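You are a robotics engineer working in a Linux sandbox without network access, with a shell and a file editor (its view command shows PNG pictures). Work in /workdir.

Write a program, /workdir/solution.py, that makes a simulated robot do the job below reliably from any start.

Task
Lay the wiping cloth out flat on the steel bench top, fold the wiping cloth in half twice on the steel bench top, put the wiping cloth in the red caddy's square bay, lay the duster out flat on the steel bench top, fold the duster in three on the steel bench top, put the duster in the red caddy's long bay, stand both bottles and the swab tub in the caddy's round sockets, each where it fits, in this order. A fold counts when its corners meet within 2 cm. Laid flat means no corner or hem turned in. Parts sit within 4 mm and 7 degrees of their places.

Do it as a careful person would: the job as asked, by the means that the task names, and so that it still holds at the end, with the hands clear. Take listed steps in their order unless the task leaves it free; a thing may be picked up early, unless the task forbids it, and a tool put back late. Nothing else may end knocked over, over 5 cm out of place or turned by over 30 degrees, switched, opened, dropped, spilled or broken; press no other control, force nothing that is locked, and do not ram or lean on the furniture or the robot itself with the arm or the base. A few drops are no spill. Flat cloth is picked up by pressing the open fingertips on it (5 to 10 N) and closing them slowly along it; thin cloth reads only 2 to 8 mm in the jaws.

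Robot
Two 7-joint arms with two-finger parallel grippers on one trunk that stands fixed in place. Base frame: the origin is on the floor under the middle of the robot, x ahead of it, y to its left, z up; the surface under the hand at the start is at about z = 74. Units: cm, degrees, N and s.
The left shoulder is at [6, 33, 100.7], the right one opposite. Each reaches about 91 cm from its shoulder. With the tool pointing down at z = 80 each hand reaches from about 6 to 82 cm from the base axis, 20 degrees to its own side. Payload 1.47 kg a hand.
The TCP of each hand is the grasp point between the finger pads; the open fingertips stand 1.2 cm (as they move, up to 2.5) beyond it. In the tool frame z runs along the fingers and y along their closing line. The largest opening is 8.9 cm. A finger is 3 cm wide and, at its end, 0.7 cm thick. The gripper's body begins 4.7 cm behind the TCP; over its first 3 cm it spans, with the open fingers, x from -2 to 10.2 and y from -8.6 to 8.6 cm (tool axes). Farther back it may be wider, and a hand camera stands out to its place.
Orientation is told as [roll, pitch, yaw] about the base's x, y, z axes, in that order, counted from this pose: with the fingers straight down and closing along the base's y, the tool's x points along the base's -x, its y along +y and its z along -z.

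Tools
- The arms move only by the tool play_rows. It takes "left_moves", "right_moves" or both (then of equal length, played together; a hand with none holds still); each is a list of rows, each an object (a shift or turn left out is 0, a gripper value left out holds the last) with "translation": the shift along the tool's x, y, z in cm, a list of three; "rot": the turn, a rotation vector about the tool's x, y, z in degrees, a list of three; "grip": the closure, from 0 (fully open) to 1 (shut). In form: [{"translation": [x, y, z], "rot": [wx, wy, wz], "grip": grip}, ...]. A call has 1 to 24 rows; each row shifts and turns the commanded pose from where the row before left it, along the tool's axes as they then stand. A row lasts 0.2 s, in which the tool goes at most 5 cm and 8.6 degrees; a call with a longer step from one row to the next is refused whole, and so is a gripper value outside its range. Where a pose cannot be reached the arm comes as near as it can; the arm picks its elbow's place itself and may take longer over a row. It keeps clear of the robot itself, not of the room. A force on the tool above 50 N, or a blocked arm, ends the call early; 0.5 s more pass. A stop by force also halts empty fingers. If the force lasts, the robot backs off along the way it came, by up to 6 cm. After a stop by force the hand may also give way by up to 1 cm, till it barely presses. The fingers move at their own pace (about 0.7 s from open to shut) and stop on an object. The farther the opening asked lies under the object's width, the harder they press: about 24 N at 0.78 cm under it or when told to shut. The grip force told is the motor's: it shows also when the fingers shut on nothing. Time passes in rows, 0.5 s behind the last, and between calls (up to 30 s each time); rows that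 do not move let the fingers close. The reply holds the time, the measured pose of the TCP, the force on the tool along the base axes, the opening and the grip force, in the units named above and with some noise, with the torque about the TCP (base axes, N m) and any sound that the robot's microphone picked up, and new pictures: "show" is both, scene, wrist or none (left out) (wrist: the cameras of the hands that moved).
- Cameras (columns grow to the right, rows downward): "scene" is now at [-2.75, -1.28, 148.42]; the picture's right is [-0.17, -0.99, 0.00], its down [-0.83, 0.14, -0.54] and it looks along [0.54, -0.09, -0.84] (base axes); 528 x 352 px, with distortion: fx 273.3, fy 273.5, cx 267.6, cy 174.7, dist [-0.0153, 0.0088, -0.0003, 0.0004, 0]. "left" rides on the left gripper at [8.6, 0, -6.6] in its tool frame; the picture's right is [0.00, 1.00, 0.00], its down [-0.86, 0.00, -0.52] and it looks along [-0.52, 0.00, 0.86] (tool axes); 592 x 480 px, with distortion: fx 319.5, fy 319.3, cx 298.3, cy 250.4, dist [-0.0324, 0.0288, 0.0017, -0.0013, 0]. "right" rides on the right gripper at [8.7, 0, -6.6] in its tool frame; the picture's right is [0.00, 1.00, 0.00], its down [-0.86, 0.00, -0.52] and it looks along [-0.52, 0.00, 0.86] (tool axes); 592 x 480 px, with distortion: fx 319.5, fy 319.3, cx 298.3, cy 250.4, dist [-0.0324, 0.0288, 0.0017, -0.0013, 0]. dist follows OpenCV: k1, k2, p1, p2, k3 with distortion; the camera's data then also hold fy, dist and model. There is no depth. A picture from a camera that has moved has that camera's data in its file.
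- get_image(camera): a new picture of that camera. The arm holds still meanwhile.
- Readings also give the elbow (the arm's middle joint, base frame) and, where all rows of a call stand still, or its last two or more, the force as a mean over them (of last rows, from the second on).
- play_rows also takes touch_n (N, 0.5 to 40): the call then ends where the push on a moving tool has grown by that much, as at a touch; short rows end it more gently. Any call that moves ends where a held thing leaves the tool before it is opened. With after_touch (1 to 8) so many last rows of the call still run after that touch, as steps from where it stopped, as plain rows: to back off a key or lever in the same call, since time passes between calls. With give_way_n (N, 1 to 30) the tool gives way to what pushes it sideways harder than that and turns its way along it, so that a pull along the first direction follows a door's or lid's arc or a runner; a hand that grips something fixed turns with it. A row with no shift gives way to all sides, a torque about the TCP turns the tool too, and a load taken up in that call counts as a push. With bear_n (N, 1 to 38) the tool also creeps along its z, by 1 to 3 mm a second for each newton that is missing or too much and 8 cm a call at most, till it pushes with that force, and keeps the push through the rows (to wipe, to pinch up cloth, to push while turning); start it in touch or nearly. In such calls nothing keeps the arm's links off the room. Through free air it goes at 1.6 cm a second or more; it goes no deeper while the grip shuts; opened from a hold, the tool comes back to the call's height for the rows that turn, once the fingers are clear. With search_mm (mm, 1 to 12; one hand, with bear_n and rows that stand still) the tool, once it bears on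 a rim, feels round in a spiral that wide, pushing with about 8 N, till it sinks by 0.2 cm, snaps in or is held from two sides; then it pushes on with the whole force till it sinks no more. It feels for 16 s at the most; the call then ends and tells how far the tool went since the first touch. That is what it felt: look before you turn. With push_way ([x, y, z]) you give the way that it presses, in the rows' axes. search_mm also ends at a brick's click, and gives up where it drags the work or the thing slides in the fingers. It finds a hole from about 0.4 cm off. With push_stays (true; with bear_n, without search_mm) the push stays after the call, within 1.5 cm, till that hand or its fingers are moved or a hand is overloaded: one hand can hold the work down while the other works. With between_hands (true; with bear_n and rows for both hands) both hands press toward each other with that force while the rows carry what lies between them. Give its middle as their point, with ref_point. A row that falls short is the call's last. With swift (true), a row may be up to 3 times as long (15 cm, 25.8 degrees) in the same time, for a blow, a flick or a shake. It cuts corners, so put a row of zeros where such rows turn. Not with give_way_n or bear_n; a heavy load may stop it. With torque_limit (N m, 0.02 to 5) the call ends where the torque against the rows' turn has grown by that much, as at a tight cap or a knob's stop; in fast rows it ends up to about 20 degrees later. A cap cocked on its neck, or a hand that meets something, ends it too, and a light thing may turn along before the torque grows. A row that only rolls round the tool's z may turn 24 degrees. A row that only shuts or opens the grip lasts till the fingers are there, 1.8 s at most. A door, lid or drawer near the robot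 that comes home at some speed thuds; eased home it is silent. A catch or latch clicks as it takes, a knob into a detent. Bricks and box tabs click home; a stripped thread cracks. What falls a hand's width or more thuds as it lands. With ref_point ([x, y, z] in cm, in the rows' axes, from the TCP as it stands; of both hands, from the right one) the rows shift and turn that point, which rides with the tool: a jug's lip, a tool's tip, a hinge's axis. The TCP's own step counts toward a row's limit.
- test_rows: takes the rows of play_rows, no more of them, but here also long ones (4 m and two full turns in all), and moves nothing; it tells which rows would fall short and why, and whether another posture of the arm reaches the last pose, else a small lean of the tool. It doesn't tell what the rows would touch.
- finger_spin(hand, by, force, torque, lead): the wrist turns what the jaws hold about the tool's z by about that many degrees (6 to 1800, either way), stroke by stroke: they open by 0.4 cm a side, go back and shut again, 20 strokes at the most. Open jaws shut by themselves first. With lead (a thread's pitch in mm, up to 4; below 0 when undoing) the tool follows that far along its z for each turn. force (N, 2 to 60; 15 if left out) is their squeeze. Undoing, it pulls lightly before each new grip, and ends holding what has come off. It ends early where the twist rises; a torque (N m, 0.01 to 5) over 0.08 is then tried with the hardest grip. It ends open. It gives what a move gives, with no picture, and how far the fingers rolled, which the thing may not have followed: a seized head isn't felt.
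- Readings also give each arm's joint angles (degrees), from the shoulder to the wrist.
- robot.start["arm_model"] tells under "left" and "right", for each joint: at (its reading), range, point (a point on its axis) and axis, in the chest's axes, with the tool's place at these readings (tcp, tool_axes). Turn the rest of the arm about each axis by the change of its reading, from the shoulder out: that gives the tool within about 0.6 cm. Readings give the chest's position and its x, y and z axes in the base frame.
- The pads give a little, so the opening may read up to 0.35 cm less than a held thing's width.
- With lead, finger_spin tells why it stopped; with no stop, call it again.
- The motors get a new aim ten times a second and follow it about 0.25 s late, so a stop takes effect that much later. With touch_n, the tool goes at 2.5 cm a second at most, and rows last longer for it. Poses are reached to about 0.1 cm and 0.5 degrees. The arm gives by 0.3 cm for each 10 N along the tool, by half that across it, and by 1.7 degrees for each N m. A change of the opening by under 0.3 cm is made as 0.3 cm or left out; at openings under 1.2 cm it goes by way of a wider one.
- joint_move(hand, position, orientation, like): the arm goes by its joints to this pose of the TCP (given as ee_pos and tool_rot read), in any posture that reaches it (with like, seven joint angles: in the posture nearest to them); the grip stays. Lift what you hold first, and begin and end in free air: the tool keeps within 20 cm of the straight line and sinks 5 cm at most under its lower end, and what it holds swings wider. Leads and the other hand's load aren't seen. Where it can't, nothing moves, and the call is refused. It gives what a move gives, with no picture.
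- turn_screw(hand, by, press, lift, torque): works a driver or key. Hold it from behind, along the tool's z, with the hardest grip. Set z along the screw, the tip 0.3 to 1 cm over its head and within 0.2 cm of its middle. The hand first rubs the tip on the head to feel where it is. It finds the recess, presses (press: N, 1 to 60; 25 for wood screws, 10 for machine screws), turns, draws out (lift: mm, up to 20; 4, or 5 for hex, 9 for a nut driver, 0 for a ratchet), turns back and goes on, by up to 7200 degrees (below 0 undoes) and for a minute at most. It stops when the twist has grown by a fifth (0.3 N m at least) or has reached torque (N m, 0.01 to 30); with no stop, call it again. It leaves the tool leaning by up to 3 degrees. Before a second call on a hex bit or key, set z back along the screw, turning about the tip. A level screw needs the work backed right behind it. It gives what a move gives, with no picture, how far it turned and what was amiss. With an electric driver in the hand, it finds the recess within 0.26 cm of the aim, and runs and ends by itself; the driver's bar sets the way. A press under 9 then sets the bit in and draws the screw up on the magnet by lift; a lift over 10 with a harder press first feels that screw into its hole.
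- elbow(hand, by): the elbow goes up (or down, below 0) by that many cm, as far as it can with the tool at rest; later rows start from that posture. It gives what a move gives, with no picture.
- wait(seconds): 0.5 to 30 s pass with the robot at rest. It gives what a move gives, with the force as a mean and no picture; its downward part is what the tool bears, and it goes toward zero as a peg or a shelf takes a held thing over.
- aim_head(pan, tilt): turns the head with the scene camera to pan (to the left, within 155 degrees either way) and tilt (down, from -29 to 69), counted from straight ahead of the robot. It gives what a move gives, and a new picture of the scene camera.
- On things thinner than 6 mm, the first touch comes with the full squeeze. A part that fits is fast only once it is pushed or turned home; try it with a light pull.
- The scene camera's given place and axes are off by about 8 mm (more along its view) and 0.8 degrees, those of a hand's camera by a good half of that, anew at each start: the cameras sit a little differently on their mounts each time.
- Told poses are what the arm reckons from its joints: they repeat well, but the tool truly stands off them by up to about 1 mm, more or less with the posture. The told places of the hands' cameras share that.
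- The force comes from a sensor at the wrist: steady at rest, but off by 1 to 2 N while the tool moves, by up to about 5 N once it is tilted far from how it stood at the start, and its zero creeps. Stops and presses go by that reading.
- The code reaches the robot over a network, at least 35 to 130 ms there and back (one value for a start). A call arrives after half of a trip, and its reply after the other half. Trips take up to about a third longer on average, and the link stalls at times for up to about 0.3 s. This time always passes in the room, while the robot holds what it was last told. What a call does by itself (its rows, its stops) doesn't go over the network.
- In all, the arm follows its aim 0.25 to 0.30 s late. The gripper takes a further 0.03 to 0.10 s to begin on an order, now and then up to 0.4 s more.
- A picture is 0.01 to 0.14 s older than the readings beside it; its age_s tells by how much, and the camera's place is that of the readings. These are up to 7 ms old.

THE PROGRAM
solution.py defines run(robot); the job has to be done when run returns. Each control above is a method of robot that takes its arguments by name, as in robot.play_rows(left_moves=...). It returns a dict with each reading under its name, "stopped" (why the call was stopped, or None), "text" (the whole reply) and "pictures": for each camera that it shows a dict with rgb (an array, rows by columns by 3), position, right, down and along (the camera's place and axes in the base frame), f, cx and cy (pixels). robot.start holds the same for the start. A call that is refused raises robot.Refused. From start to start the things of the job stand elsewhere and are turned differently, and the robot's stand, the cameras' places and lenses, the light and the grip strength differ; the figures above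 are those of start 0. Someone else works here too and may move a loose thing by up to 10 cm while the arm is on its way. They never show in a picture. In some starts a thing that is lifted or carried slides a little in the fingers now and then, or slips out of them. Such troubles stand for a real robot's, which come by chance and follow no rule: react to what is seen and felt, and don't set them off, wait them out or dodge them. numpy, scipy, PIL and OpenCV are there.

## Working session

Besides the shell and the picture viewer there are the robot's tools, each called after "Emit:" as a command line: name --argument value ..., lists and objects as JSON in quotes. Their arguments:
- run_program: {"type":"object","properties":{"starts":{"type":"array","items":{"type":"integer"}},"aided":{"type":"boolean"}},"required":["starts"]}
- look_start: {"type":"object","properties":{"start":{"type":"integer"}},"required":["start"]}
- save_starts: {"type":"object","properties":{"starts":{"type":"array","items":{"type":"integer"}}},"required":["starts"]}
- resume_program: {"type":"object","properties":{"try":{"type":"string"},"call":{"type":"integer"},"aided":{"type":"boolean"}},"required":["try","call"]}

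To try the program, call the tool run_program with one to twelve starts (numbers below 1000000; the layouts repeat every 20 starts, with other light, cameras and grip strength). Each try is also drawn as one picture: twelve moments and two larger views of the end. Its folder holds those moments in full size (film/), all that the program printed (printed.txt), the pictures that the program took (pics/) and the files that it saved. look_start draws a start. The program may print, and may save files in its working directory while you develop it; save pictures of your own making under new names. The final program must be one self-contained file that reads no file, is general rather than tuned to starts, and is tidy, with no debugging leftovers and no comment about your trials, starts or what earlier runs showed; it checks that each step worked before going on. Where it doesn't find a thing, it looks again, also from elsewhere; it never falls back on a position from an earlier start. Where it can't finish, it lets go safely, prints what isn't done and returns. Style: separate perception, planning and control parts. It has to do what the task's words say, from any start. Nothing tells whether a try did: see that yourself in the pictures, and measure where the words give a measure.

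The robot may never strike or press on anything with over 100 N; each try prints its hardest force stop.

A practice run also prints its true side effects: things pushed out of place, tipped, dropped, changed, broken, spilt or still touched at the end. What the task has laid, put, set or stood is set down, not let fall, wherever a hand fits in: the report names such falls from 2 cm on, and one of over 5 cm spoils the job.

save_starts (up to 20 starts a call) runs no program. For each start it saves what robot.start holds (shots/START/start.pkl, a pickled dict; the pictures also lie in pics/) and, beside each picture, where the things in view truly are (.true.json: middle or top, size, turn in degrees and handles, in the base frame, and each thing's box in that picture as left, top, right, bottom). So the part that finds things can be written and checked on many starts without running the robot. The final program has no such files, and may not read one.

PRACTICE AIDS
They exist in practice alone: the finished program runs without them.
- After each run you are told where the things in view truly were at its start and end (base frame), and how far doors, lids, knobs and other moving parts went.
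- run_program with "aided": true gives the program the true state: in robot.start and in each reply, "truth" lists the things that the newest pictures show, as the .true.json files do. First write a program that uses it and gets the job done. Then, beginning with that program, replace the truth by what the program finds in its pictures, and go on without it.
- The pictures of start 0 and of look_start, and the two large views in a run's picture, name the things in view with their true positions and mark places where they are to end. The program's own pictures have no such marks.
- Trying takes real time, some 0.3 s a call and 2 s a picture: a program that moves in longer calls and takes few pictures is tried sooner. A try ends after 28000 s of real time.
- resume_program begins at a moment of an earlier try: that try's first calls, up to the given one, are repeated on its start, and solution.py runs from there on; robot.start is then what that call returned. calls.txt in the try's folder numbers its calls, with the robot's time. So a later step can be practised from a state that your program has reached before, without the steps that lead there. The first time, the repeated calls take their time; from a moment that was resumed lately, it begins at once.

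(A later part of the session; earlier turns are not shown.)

Emit:
run_program --starts '[40,41,42,43,44,45,46,47,48,49,58,51]' --aided true

```text
start 40: the program ran to its end; ended at 395 s after 187 calls; force stops 0; side effects: none; picture: runs/032_start40/film.png
truly, at the start (base frame, cm): wiping cloth middle [32.4, 20.4, 75.8], its own corners [[28.6, 28.5, 74.2], [30.3, 18.9, 74.1], [39.1, 6.9, 74.1], [39.1, 27.9, 74.1]], 34% lying open; steel bench top top [56.0, -10.0, 74.0], turned -90.0 degrees; red caddy's square bay top [34.4, -37.9, 74.4], turned -90.0 degrees; duster middle [56.7, 19.1, 75.8], its own corners [[55.7, 29.6, 74.5], [56.5, 20.4, 74.1], [58.2, 7.1, 74.1], [54.9, 22.5, 77.9]], 24% lying open; red caddy's long bay top [40.5, -54.0, 74.4], turned -90.0 degrees; degreaser bottle middle [67.1, -54.5, 79.8], turned -174.0 degrees; swab tub middle [69.4, -25.1, 77.8], turned 173.0 degrees; primer bottle middle [79.9, -36.2, 79.0], turned -106.0 degrees; caddy middle [40.5, -44.5, 75.5], turned -90.0 degrees
truly, at the end (base frame, cm): wiping cloth middle [34.4, -37.5, 74.8], its own corners [[40.7, -29.8, 74.5], [41.7, -30.6, 74.7], [42.1, -31.0, 75.3], [40.5, -30.6, 74.9]], 27% lying open; steel bench top top [56.0, -10.0, 74.0], turned -90.0 degrees; red caddy's square bay top [34.4, -37.9, 74.4], turned -90.0 degrees; duster middle [57.9, 39.7, 75.0], its own corners [[54.9, 53.1, 74.8], [55.8, 43.5, 74.1], [63.4, 24.4, 75.0], [54.8, 40.4, 78.0]], 39% lying open; red caddy's long bay top [40.5, -54.0, 74.4], turned -90.0 degrees; degreaser bottle middle [67.1, -54.5, 79.8], turned -174.0 degrees; swab tub middle [69.4, -25.1, 77.8], turned 173.0 degrees; primer bottle middle [79.9, -36.2, 79.0], turned -106.0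 degrees; caddy middle [40.5, -44.5, 75.5], turned -90.0 degrees

start 41: the program ran to its end; ended at 427 s after 196 calls; force stops 0; side effects: none; picture: runs/032_start41/film.png
truly, at the start (base frame, cm): wiping cloth middle [31.9, 41.5, 75.7], its own corners [[30.4, 50.2, 74.1], [28.0, 41.1, 74.1], [34.7, 30.1, 74.1], [44.9, 46.2, 74.1]], 35% lying open; steel bench top top [56.0, 10.0, 74.0], turned -90.0 degrees; red caddy's square bay top [34.4, -18.0, 74.4], turned -90.0 degrees; duster middle [57.6, 39.7, 76.0], its own corners [[57.4, 48.3, 74.3], [57.0, 40.3, 74.1], [58.4, 28.7, 74.1], [58.3, 43.8, 77.0]], 21% lying open; red caddy's long bay top [40.5, -34.1, 74.4], turned -90.0 degrees; degreaser bottle middle [64.6, -10.3, 79.8], turned -61.0 degrees; swab tub middle [71.3, -32.7, 77.8], turned 142.0 degrees; primer bottle middle [74.4, -11.6, 79.0], turned 49.0 degrees
truly, at the end (base frame, cm): wiping cloth middle [45.7, 14.7, 75.2], its own corners [[45.4, 26.3, 74.2], [54.4, 15.6, 74.1], [46.4, 14.1, 74.1], [46.0, 22.0, 74.1]], 31% lying open; steel bench top top [56.0, 10.0, 74.0], turned -90.0 degrees; red caddy's square bay top [34.4, -18.0, 74.4], turned -90.0 degrees; duster middle [56.1, 61.1, 75.5], its own corners [[55.6, 70.5, 74.5], [55.5, 62.0, 74.1], [57.5, 50.0, 74.1], [56.7, 65.9, 75.4]], 22% lying open; red caddy's long bay top [40.5, -34.1, 74.4], turned -90.0 degrees; degreaser bottle middle [64.6, -10.3, 79.8], turned -61.0 degrees; swab tub middle [71.3, -32.7, 77.8], turned 142.0 degrees; primer bottle middle [74.4, -11.6, 79.0], turned 49.0 degrees; caddy middle [40.5, -24.5, 75.5], turned -90.0 degrees

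start 42: the program ran to its end; ended at 358 s after 179 calls; force stops 0; side effects: none; picture: runs/032_start42/film.png
truly, at the start (base frame, cm): wiping cloth middle [30.7, 49.4, 75.6], its own corners [[30.5, 57.6, 74.1], [30.5, 49.4, 74.1], [34.3, 38.5, 74.1], [41.5, 54.3, 74.1]], 36% lying open; steel bench top top [56.0, 20.0, 74.0], turned -90.0 degrees; red caddy's square bay top [34.4, -7.9, 74.4], turned -90.0 degrees; duster middle [55.8, 49.6, 75.7], its own corners [[57.7, 58.6, 74.4], [56.5, 50.8, 74.1], [52.8, 38.2, 74.1], [56.4, 52.7, 79.0]], 23% lying open; red caddy's long bay top [40.5, -24.0, 74.4], turned -90.0 degrees; degreaser bottle middle [68.8, -0.8, 79.8], turned -53.0 degrees; swab tub middle [67.7, -21.6, 77.8], turned 80.0 degrees; primer bottle middle [53.3, -38.3, 79.0], turned -143.0 degrees
truly, at the end (base frame, cm): wiping cloth middle [36.1, -7.2, 74.7], its own corners [[42.5, 0.2, 74.5], [42.7, 0.1, 74.7], [42.9, -0.1, 74.7], [42.0, 0.2, 74.9]], 26% lying open; steel bench top top [56.0, 20.0, 74.0], turned -90.0 degrees; red caddy's square bay top [34.4, -8.0, 74.4], turned -90.0 degrees; duster middle [55.9, 71.1, 75.1], its own corners [[55.9, 83.1, 74.1], [56.2, 73.9, 74.1], [54.0, 57.8, 74.1], [56.1, 73.9, 76.7]], 28% lying open; red caddy's long bay top [40.5, -24.0, 74.4], turned -90.0 degrees; degreaser bottle middle [68.8, -0.8, 79.8], turned -53.0 degrees; swab tub middle [67.7, -21.6, 77.8], turned 80.0 degrees; primer bottle middle [53.3, -38.3, 79.0], turned -143.0 degrees; caddy middle [40.5, -14.5, 75.5], turned -90.0 degrees

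start 43: the program ran to its end; ended at 648 s after 308 calls; force stops 0; side effects: none; picture: runs/032_start43/film.png
truly, at the start (base frame, cm): wiping cloth middle [32.1, 29.5, 75.6], its own corners [[29.8, 38.1, 74.1], [27.4, 27.8, 74.1], [32.5, 15.9, 74.1], [43.6, 35.8, 74.1]], 34% lying open; steel bench top top [56.0, 0.0, 74.0], turned -90.0 degrees; red caddy's square bay top [34.4, -28.0, 74.4], turned -90.0 degrees; duster middle [55.9, 25.1, 75.8], its own corners [[54.3, 34.2, 74.5], [55.4, 25.6, 74.1], [55.7, 14.0, 74.1], [56.5, 29.2, 77.5]], 21% lying open; red caddy's long bay top [40.5, -44.1, 74.4], turned -90.0 degrees; degreaser bottle middle [70.7, -11.7, 79.8], turned 52.0 degrees; swab tub middle [71.8, -37.6, 77.8], turned 20.0 degrees; primer bottle middle [70.4, -48.1, 79.0], turned -56.0 degrees; caddy middle [40.5, -34.5, 75.5], turned -90.0 degrees
truly, at the end (base frame, cm): wiping cloth middle [35.8, -28.9, 75.1], its own corners [[41.9, -20.3, 74.5], [41.5, -21.4, 74.7], [45.2, -26.8, 77.5], [44.5, -28.7, 78.0]], 28% lying open; steel bench top top [56.0, 0.0, 74.0], turned -90.0 degrees; red caddy's square bay top [34.4, -28.0, 74.4], turned -90.0 degrees; duster middle [56.7, 52.3, 75.4], its own corners [[55.3, 62.1, 74.8], [55.9, 53.0, 74.1], [57.2, 41.2, 74.1], [56.7, 57.0, 75.3]], 22% lying open; red caddy's long bay top [40.5, -44.1, 74.4], turned -90.0 degrees; degreaser bottle middle [70.6, -18.2, 79.8], turned 47.0 degrees; swab tub middle [71.8, -37.6, 77.8], turned 20.0 degrees; primer bottle middle [70.4, -48.1, 79.0], turned -56.0 degrees; caddy middle [40.5, -34.5, 75.5], turned -90.0 degrees

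start 44: the program ran to its end; ended at 633 s after 301 calls; force stops 0; side effects: none; picture: runs/032_start44/film.png
truly, at the start (base frame, cm): wiping cloth middle [32.8, 21.4, 75.6], its own corners [[32.2, 30.1, 74.1], [29.7, 20.4, 74.1], [36.2, 10.8, 74.1], [44.6, 25.3, 74.1]], 34% lying open; steel bench top top [56.0, -5.0, 74.0], turned -90.0 degrees; red caddy's square bay top [34.4, -33.0, 74.4], turned -90.0 degrees; duster middle [58.5, 25.3, 76.0], its own corners [[56.0, 34.2, 74.4], [58.0, 25.7, 74.1], [63.1, 16.2, 74.1], [58.7, 27.8, 77.8]], 21% lying open; red caddy's long bay top [40.5, -49.1, 74.4], turned -90.0 degrees; degreaser bottle middle [65.6, -42.7, 79.8], turned 15.0 degrees; swab tub middle [69.0, -20.7, 77.8], turned 69.0 degrees; primer bottle middle [77.8, -24.5, 79.0], turned 47.0 degrees; caddy middle [40.5, -39.5, 75.5], turned -90.0 degrees
truly, at the end (base frame, cm): wiping cloth middle [33.6, -33.0, 75.4], its own corners [[40.1, -23.7, 74.5], [37.8, -26.3, 74.5], [39.4, -29.3, 74.5], [40.2, -28.0, 75.4]], 28% lying open; steel bench top top [56.0, -5.0, 74.0], turned -90.0 degrees; red caddy's square bay top [34.4, -33.0, 74.4], turned -90.0 degrees; duster middle [56.0, 46.1, 75.2], its own corners [[52.6, 57.3, 74.5], [55.3, 47.3, 74.1], [59.8, 34.7, 74.1], [55.8, 49.4, 76.1]], 26% lying open; red caddy's long bay top [40.5, -49.1, 74.4], turned -90.0 degrees; degreaser bottle middle [65.6, -42.7, 79.8], turned 15.0 degrees; swab tub middle [69.0, -20.7, 77.8], turned 69.0 degrees; primer bottle middle [77.8, -24.5, 79.0], turned 47.0 degrees; caddy middle [40.5, -39.5, 75.5], turned -90.0 degrees

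start 45: the program ran to its end; ended at 434 s after 219 calls; force stops 0; side effects: none; picture: runs/032_start45/film.png
truly, at the start (base frame, cm): wiping cloth middle [32.2, 36.7, 75.9], its own corners [[28.9, 45.6, 74.1], [26.5, 35.2, 74.1], [37.4, 26.6, 74.1], [45.3, 42.9, 74.1]], 34% lying open; steel bench top top [56.0, 10.0, 74.0], turned -90.0 degrees; red caddy's square bay top [34.4, -18.0, 74.4], turned -90.0 degrees; duster middle [58.1, 33.0, 76.0], its own corners [[59.1, 42.1, 74.4], [57.7, 34.2, 74.2], [53.5, 22.6, 74.1], [59.9, 36.1, 78.1]], 20% lying open; red caddy's long bay top [40.5, -34.1, 74.4], turned -90.0 degrees; degreaser bottle middle [63.7, 1.5, 79.8], turned -33.0 degrees; swab tub middle [64.1, -38.6, 77.8], turned 16.0 degrees; primer bottle middle [73.3, -14.2, 79.0], turned 170.0 degrees; caddy middle [40.5, -24.5, 75.5], turned -90.0 degrees
truly, at the end (base frame, cm): wiping cloth middle [35.3, -17.8, 74.9], its own corners [[43.3, -10.8, 74.6], [43.6, -11.4, 75.4], [40.8, -10.5, 75.5], [40.9, -11.1, 75.4]], 28% lying open; steel bench top top [56.0, 10.0, 74.0], turned -90.0 degrees; red caddy's square bay top [34.4, -18.0, 74.4], turned -90.0 degrees; duster middle [56.8, 58.9, 75.3], its own corners [[58.1, 70.5, 74.7], [56.3, 62.0, 74.2], [52.5, 46.4, 74.1], [57.5, 61.3, 77.7]], 26% lying open; red caddy's long bay top [40.5, -34.1, 74.4], turned -90.0 degrees; degreaser bottle middle [64.5, -19.4, 79.8], turned -51.0 degrees; swab tub middle [64.1, -38.6, 77.8], turned 16.0 degrees; primer bottle middle [73.3, -14.2, 79.0], turned 170.0 degrees; caddy middle [40.5, -24.5, 75.5], turned -90.0 degrees

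start 46: the program ran to its end; ended at 477 s after 231 calls; force stops 0; side effects: none; picture: runs/032_start46/film.png
truly, at the start (base frame, cm): wiping cloth middle [38.0, 18.5, 75.7], its own corners [[35.0, 26.6, 74.1], [35.2, 17.2, 74.1], [42.5, 8.4, 74.1], [50.5, 24.4, 74.1]], 34% lying open; steel bench top top [61.0, -5.0, 74.0], turned -90.0 degrees; red caddy's square bay top [39.4, -33.0, 74.4], turned -90.0 degrees; duster middle [61.1, 17.4, 75.9], its own corners [[65.5, 25.9, 74.5], [61.7, 17.6, 74.1], [58.6, 7.8, 74.1], [61.7, 20.0, 79.5]], 21% lying open; red caddy's long bay top [45.5, -49.1, 74.4], turned -90.0 degrees; degreaser bottle middle [72.3, -29.5, 79.8], turned 176.0 degrees; swab tub middle [69.2, -13.2, 77.8], turned 158.0 degrees; primer bottle middle [72.5, -40.7, 79.0], turned 174.0 degrees; caddy middle [45.5, -39.5, 75.5], turned -90.0 degrees
truly, at the end (base frame, cm): wiping cloth middle [39.2, -32.3, 74.9], its own corners [[46.2, -24.7, 74.5], [47.4, -25.7, 74.5], [43.9, -24.0, 76.1], [43.6, -25.3, 75.1]], 27% lying open; steel bench top top [61.0, -5.0, 74.0], turned -90.0 degrees; red caddy's square bay top [39.4, -33.0, 74.4], turned -90.0 degrees; duster middle [61.7, 41.5, 75.2], its own corners [[65.5, 54.3, 75.7], [61.3, 45.0, 74.1], [59.3, 28.0, 74.1], [62.8, 41.9, 78.0]], 28% lying open; red caddy's long bay top [45.5, -49.1, 74.4], turned -90.0 degrees; degreaser bottle middle [72.3, -29.5, 79.8], turned 176.0 degrees; swab tub middle [75.5, -19.3, 77.8], turned -155.0 degrees; primer bottle middle [72.5, -40.7, 79.0], turned 174.0 degrees; caddy middle [45.5, -39.5, 75.5], turned -90.0 degrees

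start 47: the program ran to its end; ended at 342 s after 171 calls; force stops 0; side effects: none; picture: runs/032_start47/film.png
truly, at the start (base frame, cm): wiping cloth middle [34.1, 28.5, 75.6], its own corners [[30.1, 36.5, 74.1], [30.6, 27.5, 74.1], [38.3, 17.5, 74.1], [44.2, 35.6, 74.1]], 37% lying open; steel bench top top [56.0, 0.0, 74.0], turned -90.0 degrees; red caddy's square bay top [34.4, -28.0, 74.4], turned -90.0 degrees; duster middle [61.0, 33.0, 75.9], its own corners [[59.3, 42.3, 74.4], [61.1, 33.0, 74.1], [60.6, 22.0, 74.1], [61.5, 35.7, 78.7]], 23% lying open; red caddy's long bay top [40.5, -44.1, 74.4], turned -90.0 degrees; degreaser bottle middle [66.4, -20.7, 79.8], turned 78.0 degrees; swab tub middle [63.3, -32.5, 77.8], turned -108.0 degrees; primer bottle middle [61.8, -48.9, 79.0], turned -147.0 degrees; caddy middle [40.5, -34.5, 75.5], turned -90.0 degrees
truly, at the end (base frame, cm): wiping cloth middle [35.1, -27.9, 75.0], its own corners [[38.9, -18.7, 76.3], [43.7, -22.7, 76.2], [43.7, -24.7, 77.3], [39.0, -20.4, 74.8]], 30% lying open; steel bench top top [56.0, 0.0, 74.0], turned -90.0 degrees; red caddy's square bay top [34.4, -28.0, 74.4], turned -90.0 degrees; duster middle [59.1, 47.3, 75.3], its own corners [[54.9, 60.0, 74.8], [57.3, 49.6, 74.1], [62.6, 33.7, 74.1], [58.8, 48.6, 78.5]], 29% lying open; red caddy's long bay top [40.5, -44.1, 74.4], turned -90.0 degrees; degreaser bottle middle [66.4, -20.7, 79.8], turned 78.0 degrees; swab tub middle [63.3, -32.5, 77.8], turned -108.0 degrees; primer bottle middle [61.8, -48.9, 79.0], turned -147.0 degrees; caddy middle [40.5, -34.5, 75.5], turned -90.0 degrees

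start 48: the program ran to its end; ended at 375 s after 167 calls; force stops 0; side effects: none; picture: runs/032_start48/film.png
truly, at the start (base frame, cm): wiping cloth middle [31.7, 26.9, 75.9], its own corners [[30.5, 35.7, 74.1], [30.3, 26.2, 74.1], [34.8, 16.7, 74.1], [42.2, 31.1, 74.1]], 31% lying open; steel bench top top [56.0, 0.0, 74.0], turned -90.0 degrees; red caddy's square bay top [34.4, -28.0, 74.4], turned -90.0 degrees; duster middle [54.0, 24.2, 75.9], its own corners [[55.7, 33.5, 74.4], [53.5, 24.9, 74.2], [55.0, 13.9, 74.1], [54.6, 27.2, 78.1]], 22% lying open; red caddy's long bay top [40.5, -44.1, 74.4], turned -90.0 degrees; degreaser bottle middle [66.0, -45.6, 79.8], turned 165.0 degrees; swab tub middle [72.6, -22.2, 77.8], turned -99.0 degrees; primer bottle middle [81.6, -29.8, 79.0], turned -12.0 degrees; caddy middle [40.5, -34.5, 75.5], turned -90.0 degrees
truly, at the end (base frame, cm): wiping cloth middle [41.4, 5.1, 74.6], its own corners [[43.3, 14.1, 74.1], [44.0, 13.7, 74.1], [46.6, 13.6, 74.1], [45.0, 14.4, 74.5]], 28% lying open; steel bench top top [56.0, 0.0, 74.0], turned -90.0 degrees; red caddy's square bay top [34.4, -28.0, 74.4], turned -90.0 degrees; duster middle [57.5, 47.4, 75.3], its own corners [[59.4, 59.5, 74.3], [56.3, 50.5, 74.2], [58.7, 34.6, 74.1], [56.9, 49.3, 78.1]], 28% lying open; red caddy's long bay top [40.5, -44.1, 74.4], turned -90.0 degrees; degreaser bottle middle [66.0, -45.6, 79.8], turned 165.0 degrees; swab tub middle [72.6, -22.2, 77.8], turned -99.0 degrees; primer bottle middle [81.6, -29.8, 79.0], turned -12.0 degrees; caddy middle [40.5, -34.5, 75.5], turned -90.0 degrees

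start 49: the program ran to its end; ended at 442 s after 213 calls; force stops 0; side effects: none; picture: runs/032_start49/film.png
truly, at the start (base frame, cm): wiping cloth middle [31.4, 39.3, 75.6], its own corners [[28.6, 47.0, 74.1], [26.2, 37.9, 74.1], [35.9, 27.2, 74.1], [42.2, 45.9, 74.1]], 36% lying open; steel bench top top [56.0, 10.0, 74.0], turned -90.0 degrees; red caddy's square bay top [34.4, -18.0, 74.4], turned -90.0 degrees; duster middle [57.5, 37.6, 75.7], its own corners [[63.0, 46.3, 74.4], [57.5, 37.3, 74.1], [54.8, 28.0, 74.1], [56.7, 38.4, 78.2]], 26% lying open; red caddy's long bay top [40.5, -34.1, 74.4], turned -90.0 degrees; degreaser bottle middle [56.0, 2.0, 79.8], turned -165.0 degrees; swab tub middle [69.8, -24.3, 77.8], turned -44.0 degrees; primer bottle middle [60.9, -35.8, 79.0], turned -36.0 degrees
truly, at the end (base frame, cm): wiping cloth middle [34.7, -18.2, 74.9], its own corners [[41.7, -11.6, 74.5], [42.7, -12.8, 74.8], [42.2, -11.4, 75.3], [41.8, -11.8, 75.3]], 26% lying open; steel bench top top [56.0, 10.0, 74.0], turned -90.0 degrees; red caddy's square bay top [34.4, -18.0, 74.4], turned -90.0 degrees; duster middle [57.6, 56.5, 75.0], its own corners [[61.6, 69.7, 74.3], [56.5, 59.1, 74.1], [56.1, 42.3, 74.1], [53.0, 56.5, 76.0]], 38% lying open; red caddy's long bay top [40.5, -34.1, 74.4], turned -90.0 degrees; degreaser bottle middle [66.7, -12.7, 79.8], turned 178.0 degrees; swab tub middle [69.8, -24.3, 77.8], turned -44.0 degrees; primer bottle middle [60.9, -35.8, 79.0], turned -36.0 degrees; caddy middle [40.5, -24.5, 75.5], turned -90.0 degrees

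start 58: the program ran to its end; ended at 569 s after 266 calls; force stops 0; side effects: none; picture: runs/032_start58/film.png
truly, at the start (base frame, cm): wiping cloth middle [40.1, 21.1, 75.6], its own corners [[35.1, 29.9, 74.1], [36.8, 18.4, 74.1], [46.5, 10.8, 74.1], [49.9, 31.6, 74.1]], 35% lying open; steel bench top top [66.0, -10.0, 74.0], turned -90.0 degrees; red caddy's square bay top [44.4, -38.0, 74.4], turned -90.0 degrees; duster middle [66.1, 25.2, 75.5], its own corners [[67.9, 35.1, 74.4], [66.7, 26.9, 74.1], [62.8, 15.4, 74.1], [54.4, 29.1, 74.1]], 31% lying open; red caddy's long bay top [50.5, -54.1, 74.4], turned -90.0 degrees; degreaser bottle middle [72.9, -25.1, 79.8], turned 83.0 degrees; swab tub middle [85.5, -43.1, 77.8], turned -52.0 degrees; primer bottle middle [64.6, -22.0, 79.0], turned 51.0 degrees; caddy middle [50.5, -44.5, 75.5], turned -90.0 degrees
truly, at the end (base frame, cm): wiping cloth middle [44.7, -38.8, 74.9], its own corners [[49.4, -29.9, 74.5], [51.5, -35.9, 74.9], [53.3, -33.1, 75.2], [50.5, -34.1, 74.5]], 29% lying open; steel bench top top [66.0, -10.0, 74.0], turned -90.0 degrees; red caddy's square bay top [44.2, -38.0, 74.4], turned -90.0 degrees; duster middle [69.2, 39.0, 75.0], its own corners [[69.0, 52.8, 75.6], [67.9, 44.3, 74.1], [68.5, 25.2, 74.1], [56.1, 36.4, 74.1]], 43% lying open; red caddy's long bay top [50.4, -54.0, 74.4], turned -90.0 degrees; degreaser bottle middle [72.9, -25.1, 79.8], turned 83.0 degrees; swab tub middle [85.5, -43.1, 77.8], turned -52.0 degrees; primer bottle middle [74.6, -35.8, 79.0], turned -82.0 degrees; caddy middle [50.4, -44.5, 75.5], turned -90.0 degrees

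start 51: the program ran to its end; ended at 344 s after 154 calls; force stops 0; side effects: none; picture: runs/032_start51/film.png
truly, at the start (base frame, cm): wiping cloth middle [48.5, 33.8, 75.7], its own corners [[45.4, 42.0, 74.1], [44.1, 32.8, 74.1], [54.2, 22.0, 74.1], [56.5, 39.8, 74.1]], 35% lying open; steel bench top top [71.0, 5.0, 74.0], turned -90.0 degrees; red caddy's square bay top [49.4, -23.0, 74.4], turned -90.0 degrees; duster middle [71.7, 37.2, 75.9], its own corners [[73.0, 46.9, 74.4], [71.3, 38.0, 74.1], [70.6, 25.0, 74.5], [71.2, 42.0, 77.3]], 23% lying open; red caddy's long bay top [55.5, -39.1, 74.4], turned -90.0 degrees; degreaser bottle middle [68.2, -0.8, 79.8], turned -162.0 degrees; swab tub middle [76.8, -26.6, 77.8], turned -95.0 degrees; primer bottle middle [84.9, -23.4, 79.0], turned 175.0 degrees
truly, at the end (base frame, cm): wiping cloth middle [54.3, 11.0, 74.8], its own corners [[55.6, 20.4, 74.1], [58.7, 16.8, 74.1], [60.1, 19.7, 74.8], [57.1, 19.9, 74.6]], 28% lying open; steel bench top top [71.0, 5.0, 74.0], turned -90.0 degrees; red caddy's square bay top [49.4, -23.0, 74.4], turned -90.0 degrees; duster middle [71.8, 55.3, 75.2], its own corners [[73.4, 66.0, 74.1], [71.3, 56.2, 74.1], [69.6, 40.7, 74.8], [71.0, 60.9, 75.4]], 33% lying open; red caddy's long bay top [55.5, -39.1, 74.4], turned -90.0 degrees; degreaser bottle middle [75.7, -51.6, 79.8], turned 156.0 degrees; swab tub middle [76.8, -26.6, 77.8], turned -95.0 degrees; primer bottle middle [84.9, -23.4, 79.0], turned 175.0 degrees; caddy middle [55.5, -29.5, 75.5], turned -90.0 degrees
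```

```bash
cd /workdir && python3 dev/brief.py 032 | head -250
```

```text
== 40 y26:.23 push y36:.37 b39:.32 SPR <.29,.2> b58:.96(s29 d1.6) iron b70:.98(s29 d0.4) b73:.98(s29 d0.5) 
   FLAT blue 0.99, [0.3, 0.5, 0.3, 0.4], [0.1, 0.1, 0.1, 0.1] t=130 <.24,.24> b91:.52 
   JUDGE 0.54 pairs [1.1 1. 29.4 29.2 30.2 28.5] <.24,.59> {! stopped in row 4 (right hand): the held thing left the tool; the commanded pose is now the measured one} b107:.47 <.92,.4> b126:.26 
   JUDGE 1.79 pairs [2.1 1.4 1. 1.5 2.3 1.8] {LIP Nip(inset=1.7, gap=5.0, force=14.0, shift=0.0, tilt=3.0) bench} lay_in_bay <.99,.44> b146:.26 
   JUDGE 1.09 pairs [0.8 1.5 1.2 0.9 1.2 1.8] {LIP Nip(inset=0.6, gap=3.6, force=12.0, shift=0.6, tilt=8.0) bench} lay_in_bay <.4,.44> b166:.27 
   JUDGE 1.64 pairs [3.5 2.1 1.4 0.6 3.5 2.1] {LIP Nip(inset=1.0, gap=4.0, force=8.0, shift=2.0, tilt=6.0) bay} lay_in_bay <.55,.4> b187:.26 
   JUDGE 1.07 pairs [1.3 1.7 0.9 0.8 2. 1.2] {IN BAY [-1.2 -1.3]} END t=395 r=1033
== 41 y26:.20 push y36:.21 b39:.35 SPR <.25,.08> {! stopped stopped in row 10 (right hand): the arm was blocked (hand on the other arm); the commanded pose is n} {! the left wrist leant on something, up to 8 N} b53:.35 SPR <.28,.2> b72:.97(s29 d2.2) iron b84:.97(s28 d1.9) iron b96:.97(s28 d1.9) FLIP <.17,.25> b115:.98(s29 d2.0) iron b125:.99(s29 d0.7) b128:.99(s29 d0.8) iron b140:.99(s29 d0.4) b143:.99(s29 d0.4) 
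   FLAT blue 1.0, [0.4, 0.9, 0.4, 0.8], [0.1, 1.5, 0.1, 1.7] t=295 <.25,.25> b161:.52 
   JUDGE 0.86 pairs [2.8 2.3 29. 28.4 30.2 27.2] <.25,.25> b177:.50 <.92,1.01> b196:.32 
   JUDGE 10.00 pairs [14. 7.9 4.3 8.1 12.2 10.6] {RAISE Setback the corners of the wiping cloth don't meet} END t=427 r=780
== 42 y27:.22 push y37:.26 b40:.36 push b50:.47 SPR <.25,.72> b71:.96(s29 d1.6) iron b83:.98(s29 d0.6) b86:.98(s29 d0.6) 
   FLAT blue 0.99, [0.3, 0.4, 0.8, 0.2], [0.1, 0.1, 0.1, 0.1] t=158 <.25,.25> b105:.52 
   JUDGE 0.59 pairs [1.1 0.9 29.5 29.4 30. 29. ] <.25,.32> {! stopped in row 3 (left hand): the held thing left the tool; the commanded pose is now the measured one} b121:.48 <.4,.36> b139:.26 
   JUDGE 1.65 pairs [1.9 0.5 2.2 0.4 1.8 0.4] {LIP Nip(inset=1.0, gap=4.0, force=8.0, shift=2.0, tilt=6.0) bench} lay_in_bay <.65,.61> b159:.26 
   JUDGE 1.52 pairs [2.3 0.5 1.9 0.2 2.3 0.6] {LIP Nip(inset=1.7, gap=5.0, force=14.0, shift=0.0, tilt=3.0) bay} lay_in_bay <.83,.65> b179:.25 
   JUDGE 0.59 pairs [0.3 1. 0.6 0.3 0.5 0.7] {IN BAY [-0.3 -0.9]} END t=358 r=815
== 43 {searched deg Sighting(foot=array([70.6, -11.7]), way=None) {'name': 'degreaser bottle', 'centre': [70.7, -11.7} transfer deg felt1.09 y45:.20 push y55:.21 b58:.34 SPR <.24,.2> b77:.95(s28 d1.8) iron b89:.97(s29 d0.5) b92:.98(s29 d0.5) 
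   FLAT blue 0.99, [0.4, 0.2, 0.6, 0.4], [0.2, 0.1, 0.1, 0.1] t=167 <.24,.24> b110:.52 
   JUDGE 0.58 pairs [1.1 1.1 29.5 29.3 30.2 28.6] <.24,.48> b126:.50 <1.12,.37> b145:.29 
   JUDGE 4.95 pairs [4.9 4.4 0.2 1.3 4.3 4.9] {RAISE Setback the corners of the wiping cloth don't meet} b147:.28 SPR <.24,.24> b168:.65 SPR <.24,.31> b189:.93(s27 d1.7) iron {! stopped in row 3 (left hand): the held thing left the tool; the commanded pose is now the measured one} b199:.97(s29 d0.6) iron b211:.97(s29 d0.5) b214:.97(s29 d0.4) 
   FLAT blue 0.98, [0.4, 0.1, 0.6, 0.2], [0.1, 0.1, 0.5, 0.8] t=436 <.24,.24> b232:.49 
   JUDGE 0.66 pairs [29.2 28.7 4.3 2.7 28.9 29.3] <.24,.31> {! stopped in row 4 (left hand): the held thing left the tool; the commanded pose is now the measured one} b247:.45 <.48,1.09> b265:.26 
   JUDGE 1.40 pairs [0.9 2.8 3.3 0.2 1. 3. ] {LIP Nip(inset=1.7, gap=5.0, force=14.0, shift=0.0, tilt=3.0) bench} lay_in_bay <.48,.48> b287:.27 
   JUDGE 2.98 pairs [1.9 2.2 4.2 0.2 2. 2.3] {LIP Nip(inset=0.6, gap=3.6, force=12.0, shift=0.6, tilt=8.0) bay} lay_in_bay <1.12,.41> b308:.27 
   JUDGE 2.82 pairs [1.2 2.1 9.5 7.1 7.9 8.6] {NOT IN BAY [1.1 -0.1]} END t=648 r=1346
== 44 y26:.19 push y36:.24 b39:.33 SPR <.23,.23> b59:.94(s28 d1.5) iron {! stopped in row 3 (right hand): the held thing left the tool; the commanded pose is now the measured one} b71:.97(s28 d0.5) iron b79:.97(s29 d0.2) b82:.98(s29 d0.3) 
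   FLAT blue 0.99, [0.5, 0.5, 0.6, 0.1], [0.1, 0.1, 0.1, 0.1] t=153 <.23,.23> b100:.52 
   JUDGE 0.60 pairs [1.1 0.9 29.5 29.5 30.1 28.8] <.23,.37> {! stopped in row 3 (left hand): the held thing left the tool; the commanded pose is now the measured one} b116:.47 <.37,.48> b135:.26 
   JUDGE 0.83 pairs [1.4 0.4 0.8 1.4 0.8 1. ] {LIP Nip(inset=0.6, gap=3.6, force=12.0, shift=0.6, tilt=8.0) bench} lay_in_bay {RAISE Setback the folded wiping cloth is out of reach} b137:.26 SPR <.23,.28> b158:.55 SPR <.23,.21> b176:.97(s29 d1.3) iron b188:.95(s28 d0.5) iron b201:.97(s29 d0.5) b204:.97(s29 d0.6) 
   FLAT blue 0.98, [0.9, 0.4, 0.9, 0.2], [0.1, 0.7, 0.6, 0.1] t=418 <.23,.23> b223:.51 
   JUDGE 0.90 pairs [29.2 29.2 1.3 2. 30.1 28.4] <.37,.21> {! stopped in row 3 (left hand): the held thing left the tool; the commanded pose is now the measured one} b239:.47 <.37,.32> b259:.27 
   JUDGE 1.64 pairs [4.3 0.5 2.9 3.7 3.1 4. ] {LIP Nip(inset=0.6, gap=3.6, force=12.0, shift=0.6, tilt=8.0) bench} lay_in_bay <.23,.32> b280:.28 
   JUDGE 3.36 pairs [3.9 1.1 5.1 6.7 5.8 6.3] {LIP Nip(inset=1.0, gap=4.0, force=8.0, shift=2.0, tilt=6.0) bay} lay_in_bay <.23,.37> b301:.28 
   JUDGE 1.54 pairs [3.5 1.8 4.4 3.4 5.6 3.1] {NOT IN BAY [0.4 -0.3]} END t=633 r=1229
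== 45 transfer deg felt1.26 y40:.20 push y50:.25 b53:.34 SPR <.25,.28> b72:.39 SPR <.08,.25> b88:.41 SPR <.2,.25> b108:.95(s29 d1.6) iron b120:.96(s29 d0.5) b123:.96(s29 d0.5) 
   FLAT blue 0.98, [0.4, 0.4, 0.4, 0.7], [0.1, 0.4, 0.1, 0.1] t=237 <.25,.25> b141:.51 
   JUDGE 0.70 pairs [0.5 1. 28.9 29.3 29.7 28.5] <.48,.36> b160:.26 
   JUDGE 1.39 pairs [2.1 0.9 1.7 2.5 2.1 1.9] {LIP Nip(inset=1.0, gap=4.0, force=8.0, shift=2.0, tilt=6.0) bench} lay_in_bay <.56,.45> b179:.26 
   JUDGE 1.06 pairs [2.2 0.7 1.4 0.9 2. 1.3] {LIP Nip(inset=1.7, gap=5.0, force=14.0, shift=0.0, tilt=3.0) bench} lay_in_bay <.39,.31> b199:.25 
   JUDGE 0.46 pairs [1.1 0.6 1.9 1.2 1.5 1.7] {LIP Nip(inset=0.6, gap=3.6, force=12.0, shift=0.6, tilt=8.0) bay} lay_in_bay <.31,.25> b219:.26 
   JUDGE 1.11 pairs [1. 0.6 2.5 2.9 2.7 2.7] {IN BAY [-0.3 -1.7]} END t=434 r=979
== 46 transfer swa {searched swa Sighting(foot=array([74.9, -5.9]), way=None) {'name': 'swab tub', 'centre': [74.8, -6.0, 77.8], '} felt1.04 y48:.20 push y58:.26 b61:.34 SPR <.28,.2> b81:.96(s29 d1.8) iron b93:.97(s29 d1.1) iron b103:.97(s28 d0.3) iron b115:.96(s29 d0.3) b118:.96(s29 d0.4) 
   FLAT blue 0.96, [0.2, 0.1, 1.7, 0.4], [0.2, 0.1, 0.1, 0.1] t=219 <.2,.24> b138:.50 
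   JUDGE 0.81 pairs [3.2 1. 28.7 25.7 28.3 26.1] <.24,.44> b153:.47 <.72,.56> b172:.26 
   JUDGE 1.72 pairs [2.9 1.4 1. 2.7 1.9 2.1] {LIP Nip(inset=1.7, gap=5.0, force=14.0, shift=0.0, tilt=3.0) bench} lay_in_bay <.44,.44> b192:.27 
   JUDGE 2.09 pairs [1.8 1.6 1.8 4.1 2.5 3.3] {LIP Nip(inset=0.6, gap=3.6, force=12.0, shift=0.6, tilt=8.0) bench} lay_in_bay <.52,.16> b212:.27 
   JUDGE 2.63 pairs [2. 2.2 2.1 4.1 2.5 3.3] {LIP Nip(inset=1.0, gap=4.0, force=8.0, shift=2.0, tilt=6.0) bay} lay_in_bay <.44,.2> b231:.27 
   JUDGE 3.24 pairs [1.6 1.7 2.7 4.2 2.9 3.9] {IN BAY [-0.3 -0.1]} END t=477 r=978
== 47 y26:.22 push y36:.28 b39:.37 SPR <.25,.87> b59:.98(s29 d1.7) iron b71:.00(s29 d0.6) b74:.99(s29 d0.4) 
   FLAT blue 0.99, [0.5, 0.1, 0.7, 0.6], [0.4, 0.1, 0.1, 0.1] t=134 <.25,.25> b92:.53 
   JUDGE 0.90 pairs [1. 1. 29.6 29.6 30.3 28.9] <.47,.36> b112:.28 
   JUDGE 1.35 pairs [1.5 0.7 0.8 0.8 1.3 1. ] {LIP Nip(inset=0.6, gap=3.6, force=12.0, shift=0.6, tilt=8.0) bench} lay_in_bay <.55,.44> b133:.27 
   JUDGE 1.58 pairs [0.9 0.5 0.9 0.6 1.3 0.6] {LIP Nip(inset=1.0, gap=4.0, force=8.0, shift=2.0, tilt=6.0) bench} lay_in_bay <1.04,.44> b152:.28 
   JUDGE 3.65 pairs [7. 5.7 0.8 1.6 6.4 6.2] {LIP Nip(inset=1.7, gap=5.0, force=14.0, shift=0.0, tilt=3.0) bay} lay_in_bay <.29,.76> b171:.28 
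   JUDGE 3.95 pairs [6.2 6.8 2.3 2.3 7.7 5.4] {IN BAY [-0.1 0.2]} END t=342 r=841
== 48 y26:.20 push y36:.26 b39:.31 SPR <.26,.26> b59:.92(s28 d1.9) iron b71:.95(s29 d0.9) iron b81:.96(s29 d0.8) b84:.96(s29 d1.1) iron b96:.95(s28 d0.6) b99:.95(s29 d0.8) 
   FLAT blue 0.97, [0.3, 0.1, 2.2, 0.8], [0.3, 0.1, 0.1, 0.1] t=192 <.26,.26> b118:.50 
   JUDGE 0.69 pairs [1.3 1.3 29.3 29.1 30. 28.5] <.26,.29> {! stopped in row 4 (right hand): the held thing left the tool; the commanded pose is now the measured one} b134:.42 <.35,.51> {! stopped in row 3 (right hand): the held thing left the tool; the commanded pose is now the measured one} b149:.40 <.38,.38> b167:.27 
   JUDGE 1.97 pairs [0.8 1.8 1.8 2.6 3.3 1.3] {LIP Nip(inset=1.0, gap=4.0, force=8.0, shift=2.0, tilt=6.0) bench} lay_in_bay {RAISE Setback the folded wiping cloth is out of reach} END t=375 r=773
== 49 transfer deg felt1.12 y40:.25 push y50:.38 b53:.36 SPR <.25,.21> b72:.96(s29 d2.0) iron b84:.97(s29 d0.9) iron b92:.98(s29 d0.4) b95:.98(s29 d0.5) iron b107:.96(s29 d1.0) iron b115:.97(s29 d0.5) b118:.97(s29 d0.5) 
   FLAT blue 0.98, [0.2, 0.1, 2. , 0.2], [0.2, 0.1, 0.1, 0.1] t=222 <.29,.25> b136:.52 
   JUDGE 0.69 pairs [0.8 0.8 29.5 29.4 30. 28.9] <.29,.4> {! stopped in row 4 (left hand): the held thing left the tool; the commanded pose is now the measured one} b152:.47 <.47,.44> b171:.26 
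   JUDGE 1.46 pairs [2.9 2.3 3.3 2. 1.9 0.4] {LIP Nip(inset=1.7, gap=5.0, force=14.0, shift=0.0, tilt=3.0) bench} lay_in_bay <.4,.61> b192:.26 
   JUDGE 1.14 pairs [2.7 1.7 2. 2.3 1.2 0.9] {LIP Nip(inset=0.6, gap=3.6, force=12.0, shift=0.6, tilt=8.0) bay} lay_in_bay <.32,.44> b213:.25 
   JUDGE 0.47 pairs [1.6 0.6 0.8 1.6 1. 1.4] {IN BAY [-1.1 -1.1]} END t=442 r=921
== 51 transfer deg felt1.28 y39:.23 push y49:.31 b52:.35 SPR <.24,.24> b71:.97(s29 d1.9) iron b83:.97(s29 d0.5) b86:.97(s29 d0.5) 
   FLAT blue 0.98, [0.2, 0.2, 0.6, 0.8], [0.6, 0.1, 0.1, 0.1] t=166 <.24,.24> b104:.52 
   JUDGE 1.54 pairs [1.5 1.1 29.3 29.5 30.3 28.5] <.24,.32> b119:.48 <.24,.36> {! stopped in row 4 (left hand): the held thing left the tool; the commanded pose is now the measured one} b135:.46 <.36,.32> b154:.29 
   JUDGE 3.68 pairs [4.8 3. 1.7 3.3 4.6 3.5] {RAISE Setback the corners of the wiping cloth don't meet} END t=344 r=704
== 58 transfer pri felt1.18 y41:.30 push y51:.41 b54:.34 SPR <.23,.23> b73:.92(s25 d1.0) iron {! stopped in row 3 (right hand): the held thing left the tool; the commanded pose is now the measured one} b84:.92(s26 d0.9) iron {! stopped in row 3 (right hand): the held thing left the tool; the commanded pose is now the measured one} b96:.92(s26 d0.9) FLIP <.2,.23> b114:.96(s29 d3.2) iron b122:.98(s29 d1.0) iron b134:.98(s29 d1.0) iron b146:.99(s29 d0.4) b149:.99(s29 d0.6) 
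   FLAT blue 1.0, [0.5, 0.9, 0.2, 0.5], [0.1, 1.8, 0.7, 1. ] t=307 <.23,.23> b168:.51 
   JUDGE 0.41 pairs [4.3 1.4 29.4 27. 30.1 26.3] <.23,.4> {! stopped in row 3 (right hand): the held thing left the tool; the commanded pose is now the measured one} b186:.48 <.76,.43> b206:.26 
   JUDGE 0.90 pairs [2.9 3.8 4.3 2.8 1.3 2.4] {LIP Nip(inset=1.7, gap=5.0, force=14.0, shift=0.0, tilt=3.0) bench} lay_in_bay <.4,1.06> b225:.27 
   JUDGE 1.93 pairs [4.3 4.2 3.4 2.7 3.1 2.9] {LIP Nip(inset=0.6, gap=3.6, force=12.0, shift=0.6, tilt=8.0) bench} lay_in_bay <.26,.33> b245:.27 
   JUDGE 2.76 pairs [5.2 4.4 3.4 3.2 3.8 3.3] {LIP Nip(inset=1.0, gap=4.0, force=8.0, shift=2.0, tilt=6.0) bay} lay_in_bay <.23,.4> b266:.28 
   JUDGE 3.34 pairs [6.4 3.1 4.3 3.3 5.1 2.1] {IN BAY [-0.6 -0.2]} END t=569 r=1011
```

```bash
cd /workdir && wc -l src/*.py && cat dev/n5.py
```

```text
    64 src/a_head.py
   122 src/b_view.py
   153 src/c_caddy.py
   183 src/d_cloth.py
   166 src/e_round.py
   146 src/f_plan.py
   287 src/g_clothplan.py
   117 src/g_roundplan.py
   266 src/h_arms.py
   105 src/i_place.py
   342 src/j_cloth.py
   141 src/k_round.py
    36 src/l_job.py
  2128 total
REAL_LIMIT[0] = 1500
LIPS = {"blue": [Nip(1.0, 4.0, 8.0, 2.0, 6.0), Nip(1.7, 5.0, 14.0, 0.0, 3.0), Nip(0.6, 3.6, 12.0, 0.6, 8.0)],
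        "yellow": [Nip(1.0, 4.0, 8.0, 2.0, 6.0), Nip(1.7, 5.0, 18.0, 0.0, 2.0), Nip(1.5, 5.0, 14.0, 1.2, 8.0)]}
def practise(w, patch, lips, times):
    arms, place = w.arms, w.place; cls = type(place); moved = cls.caddy_has_moved
    for k in range(times + 1):
        w.cloth = replace(w.cloth, lip=lips[k % len(lips)]); log("LIP", w.cloth.lip, "bench" if k < times else "bay")
        if k < times: place.caddy_has_moved = lambda: True
        w.lay_in_bay(patch)
        if k < times: del place.caddy_has_moved
        patch = w.see(44.0); quad = fit_quad(patch); err = fold_error(quad, *w.cloth.folded)
        if k == times: w.is_in_bay(patch)
        if quad is None or err > 4.5: raise Setback("spoilt")
def main(robot):
    n = start_number() % 12
    arms = Arms(robot); _A[0] = arms; place = Workplace(arms); place.survey()
    ContainerWork(arms, place).clear_the_way()
    w, other = WipingClothWork(arms, place, WIPING_CLOTH), DusterWork(arms, place, DUSTER)
    other.move_aside()
    lips = LIPS["blue"][n % 3:] + LIPS["blue"][:n % 3]
    for _ in range(2):
        try: return practise(w, w.fold(*w.lay_flat()), lips, n // 3 % 2 + 1)
        except Setback:
            if arms.readings["time"] > 330: return
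```

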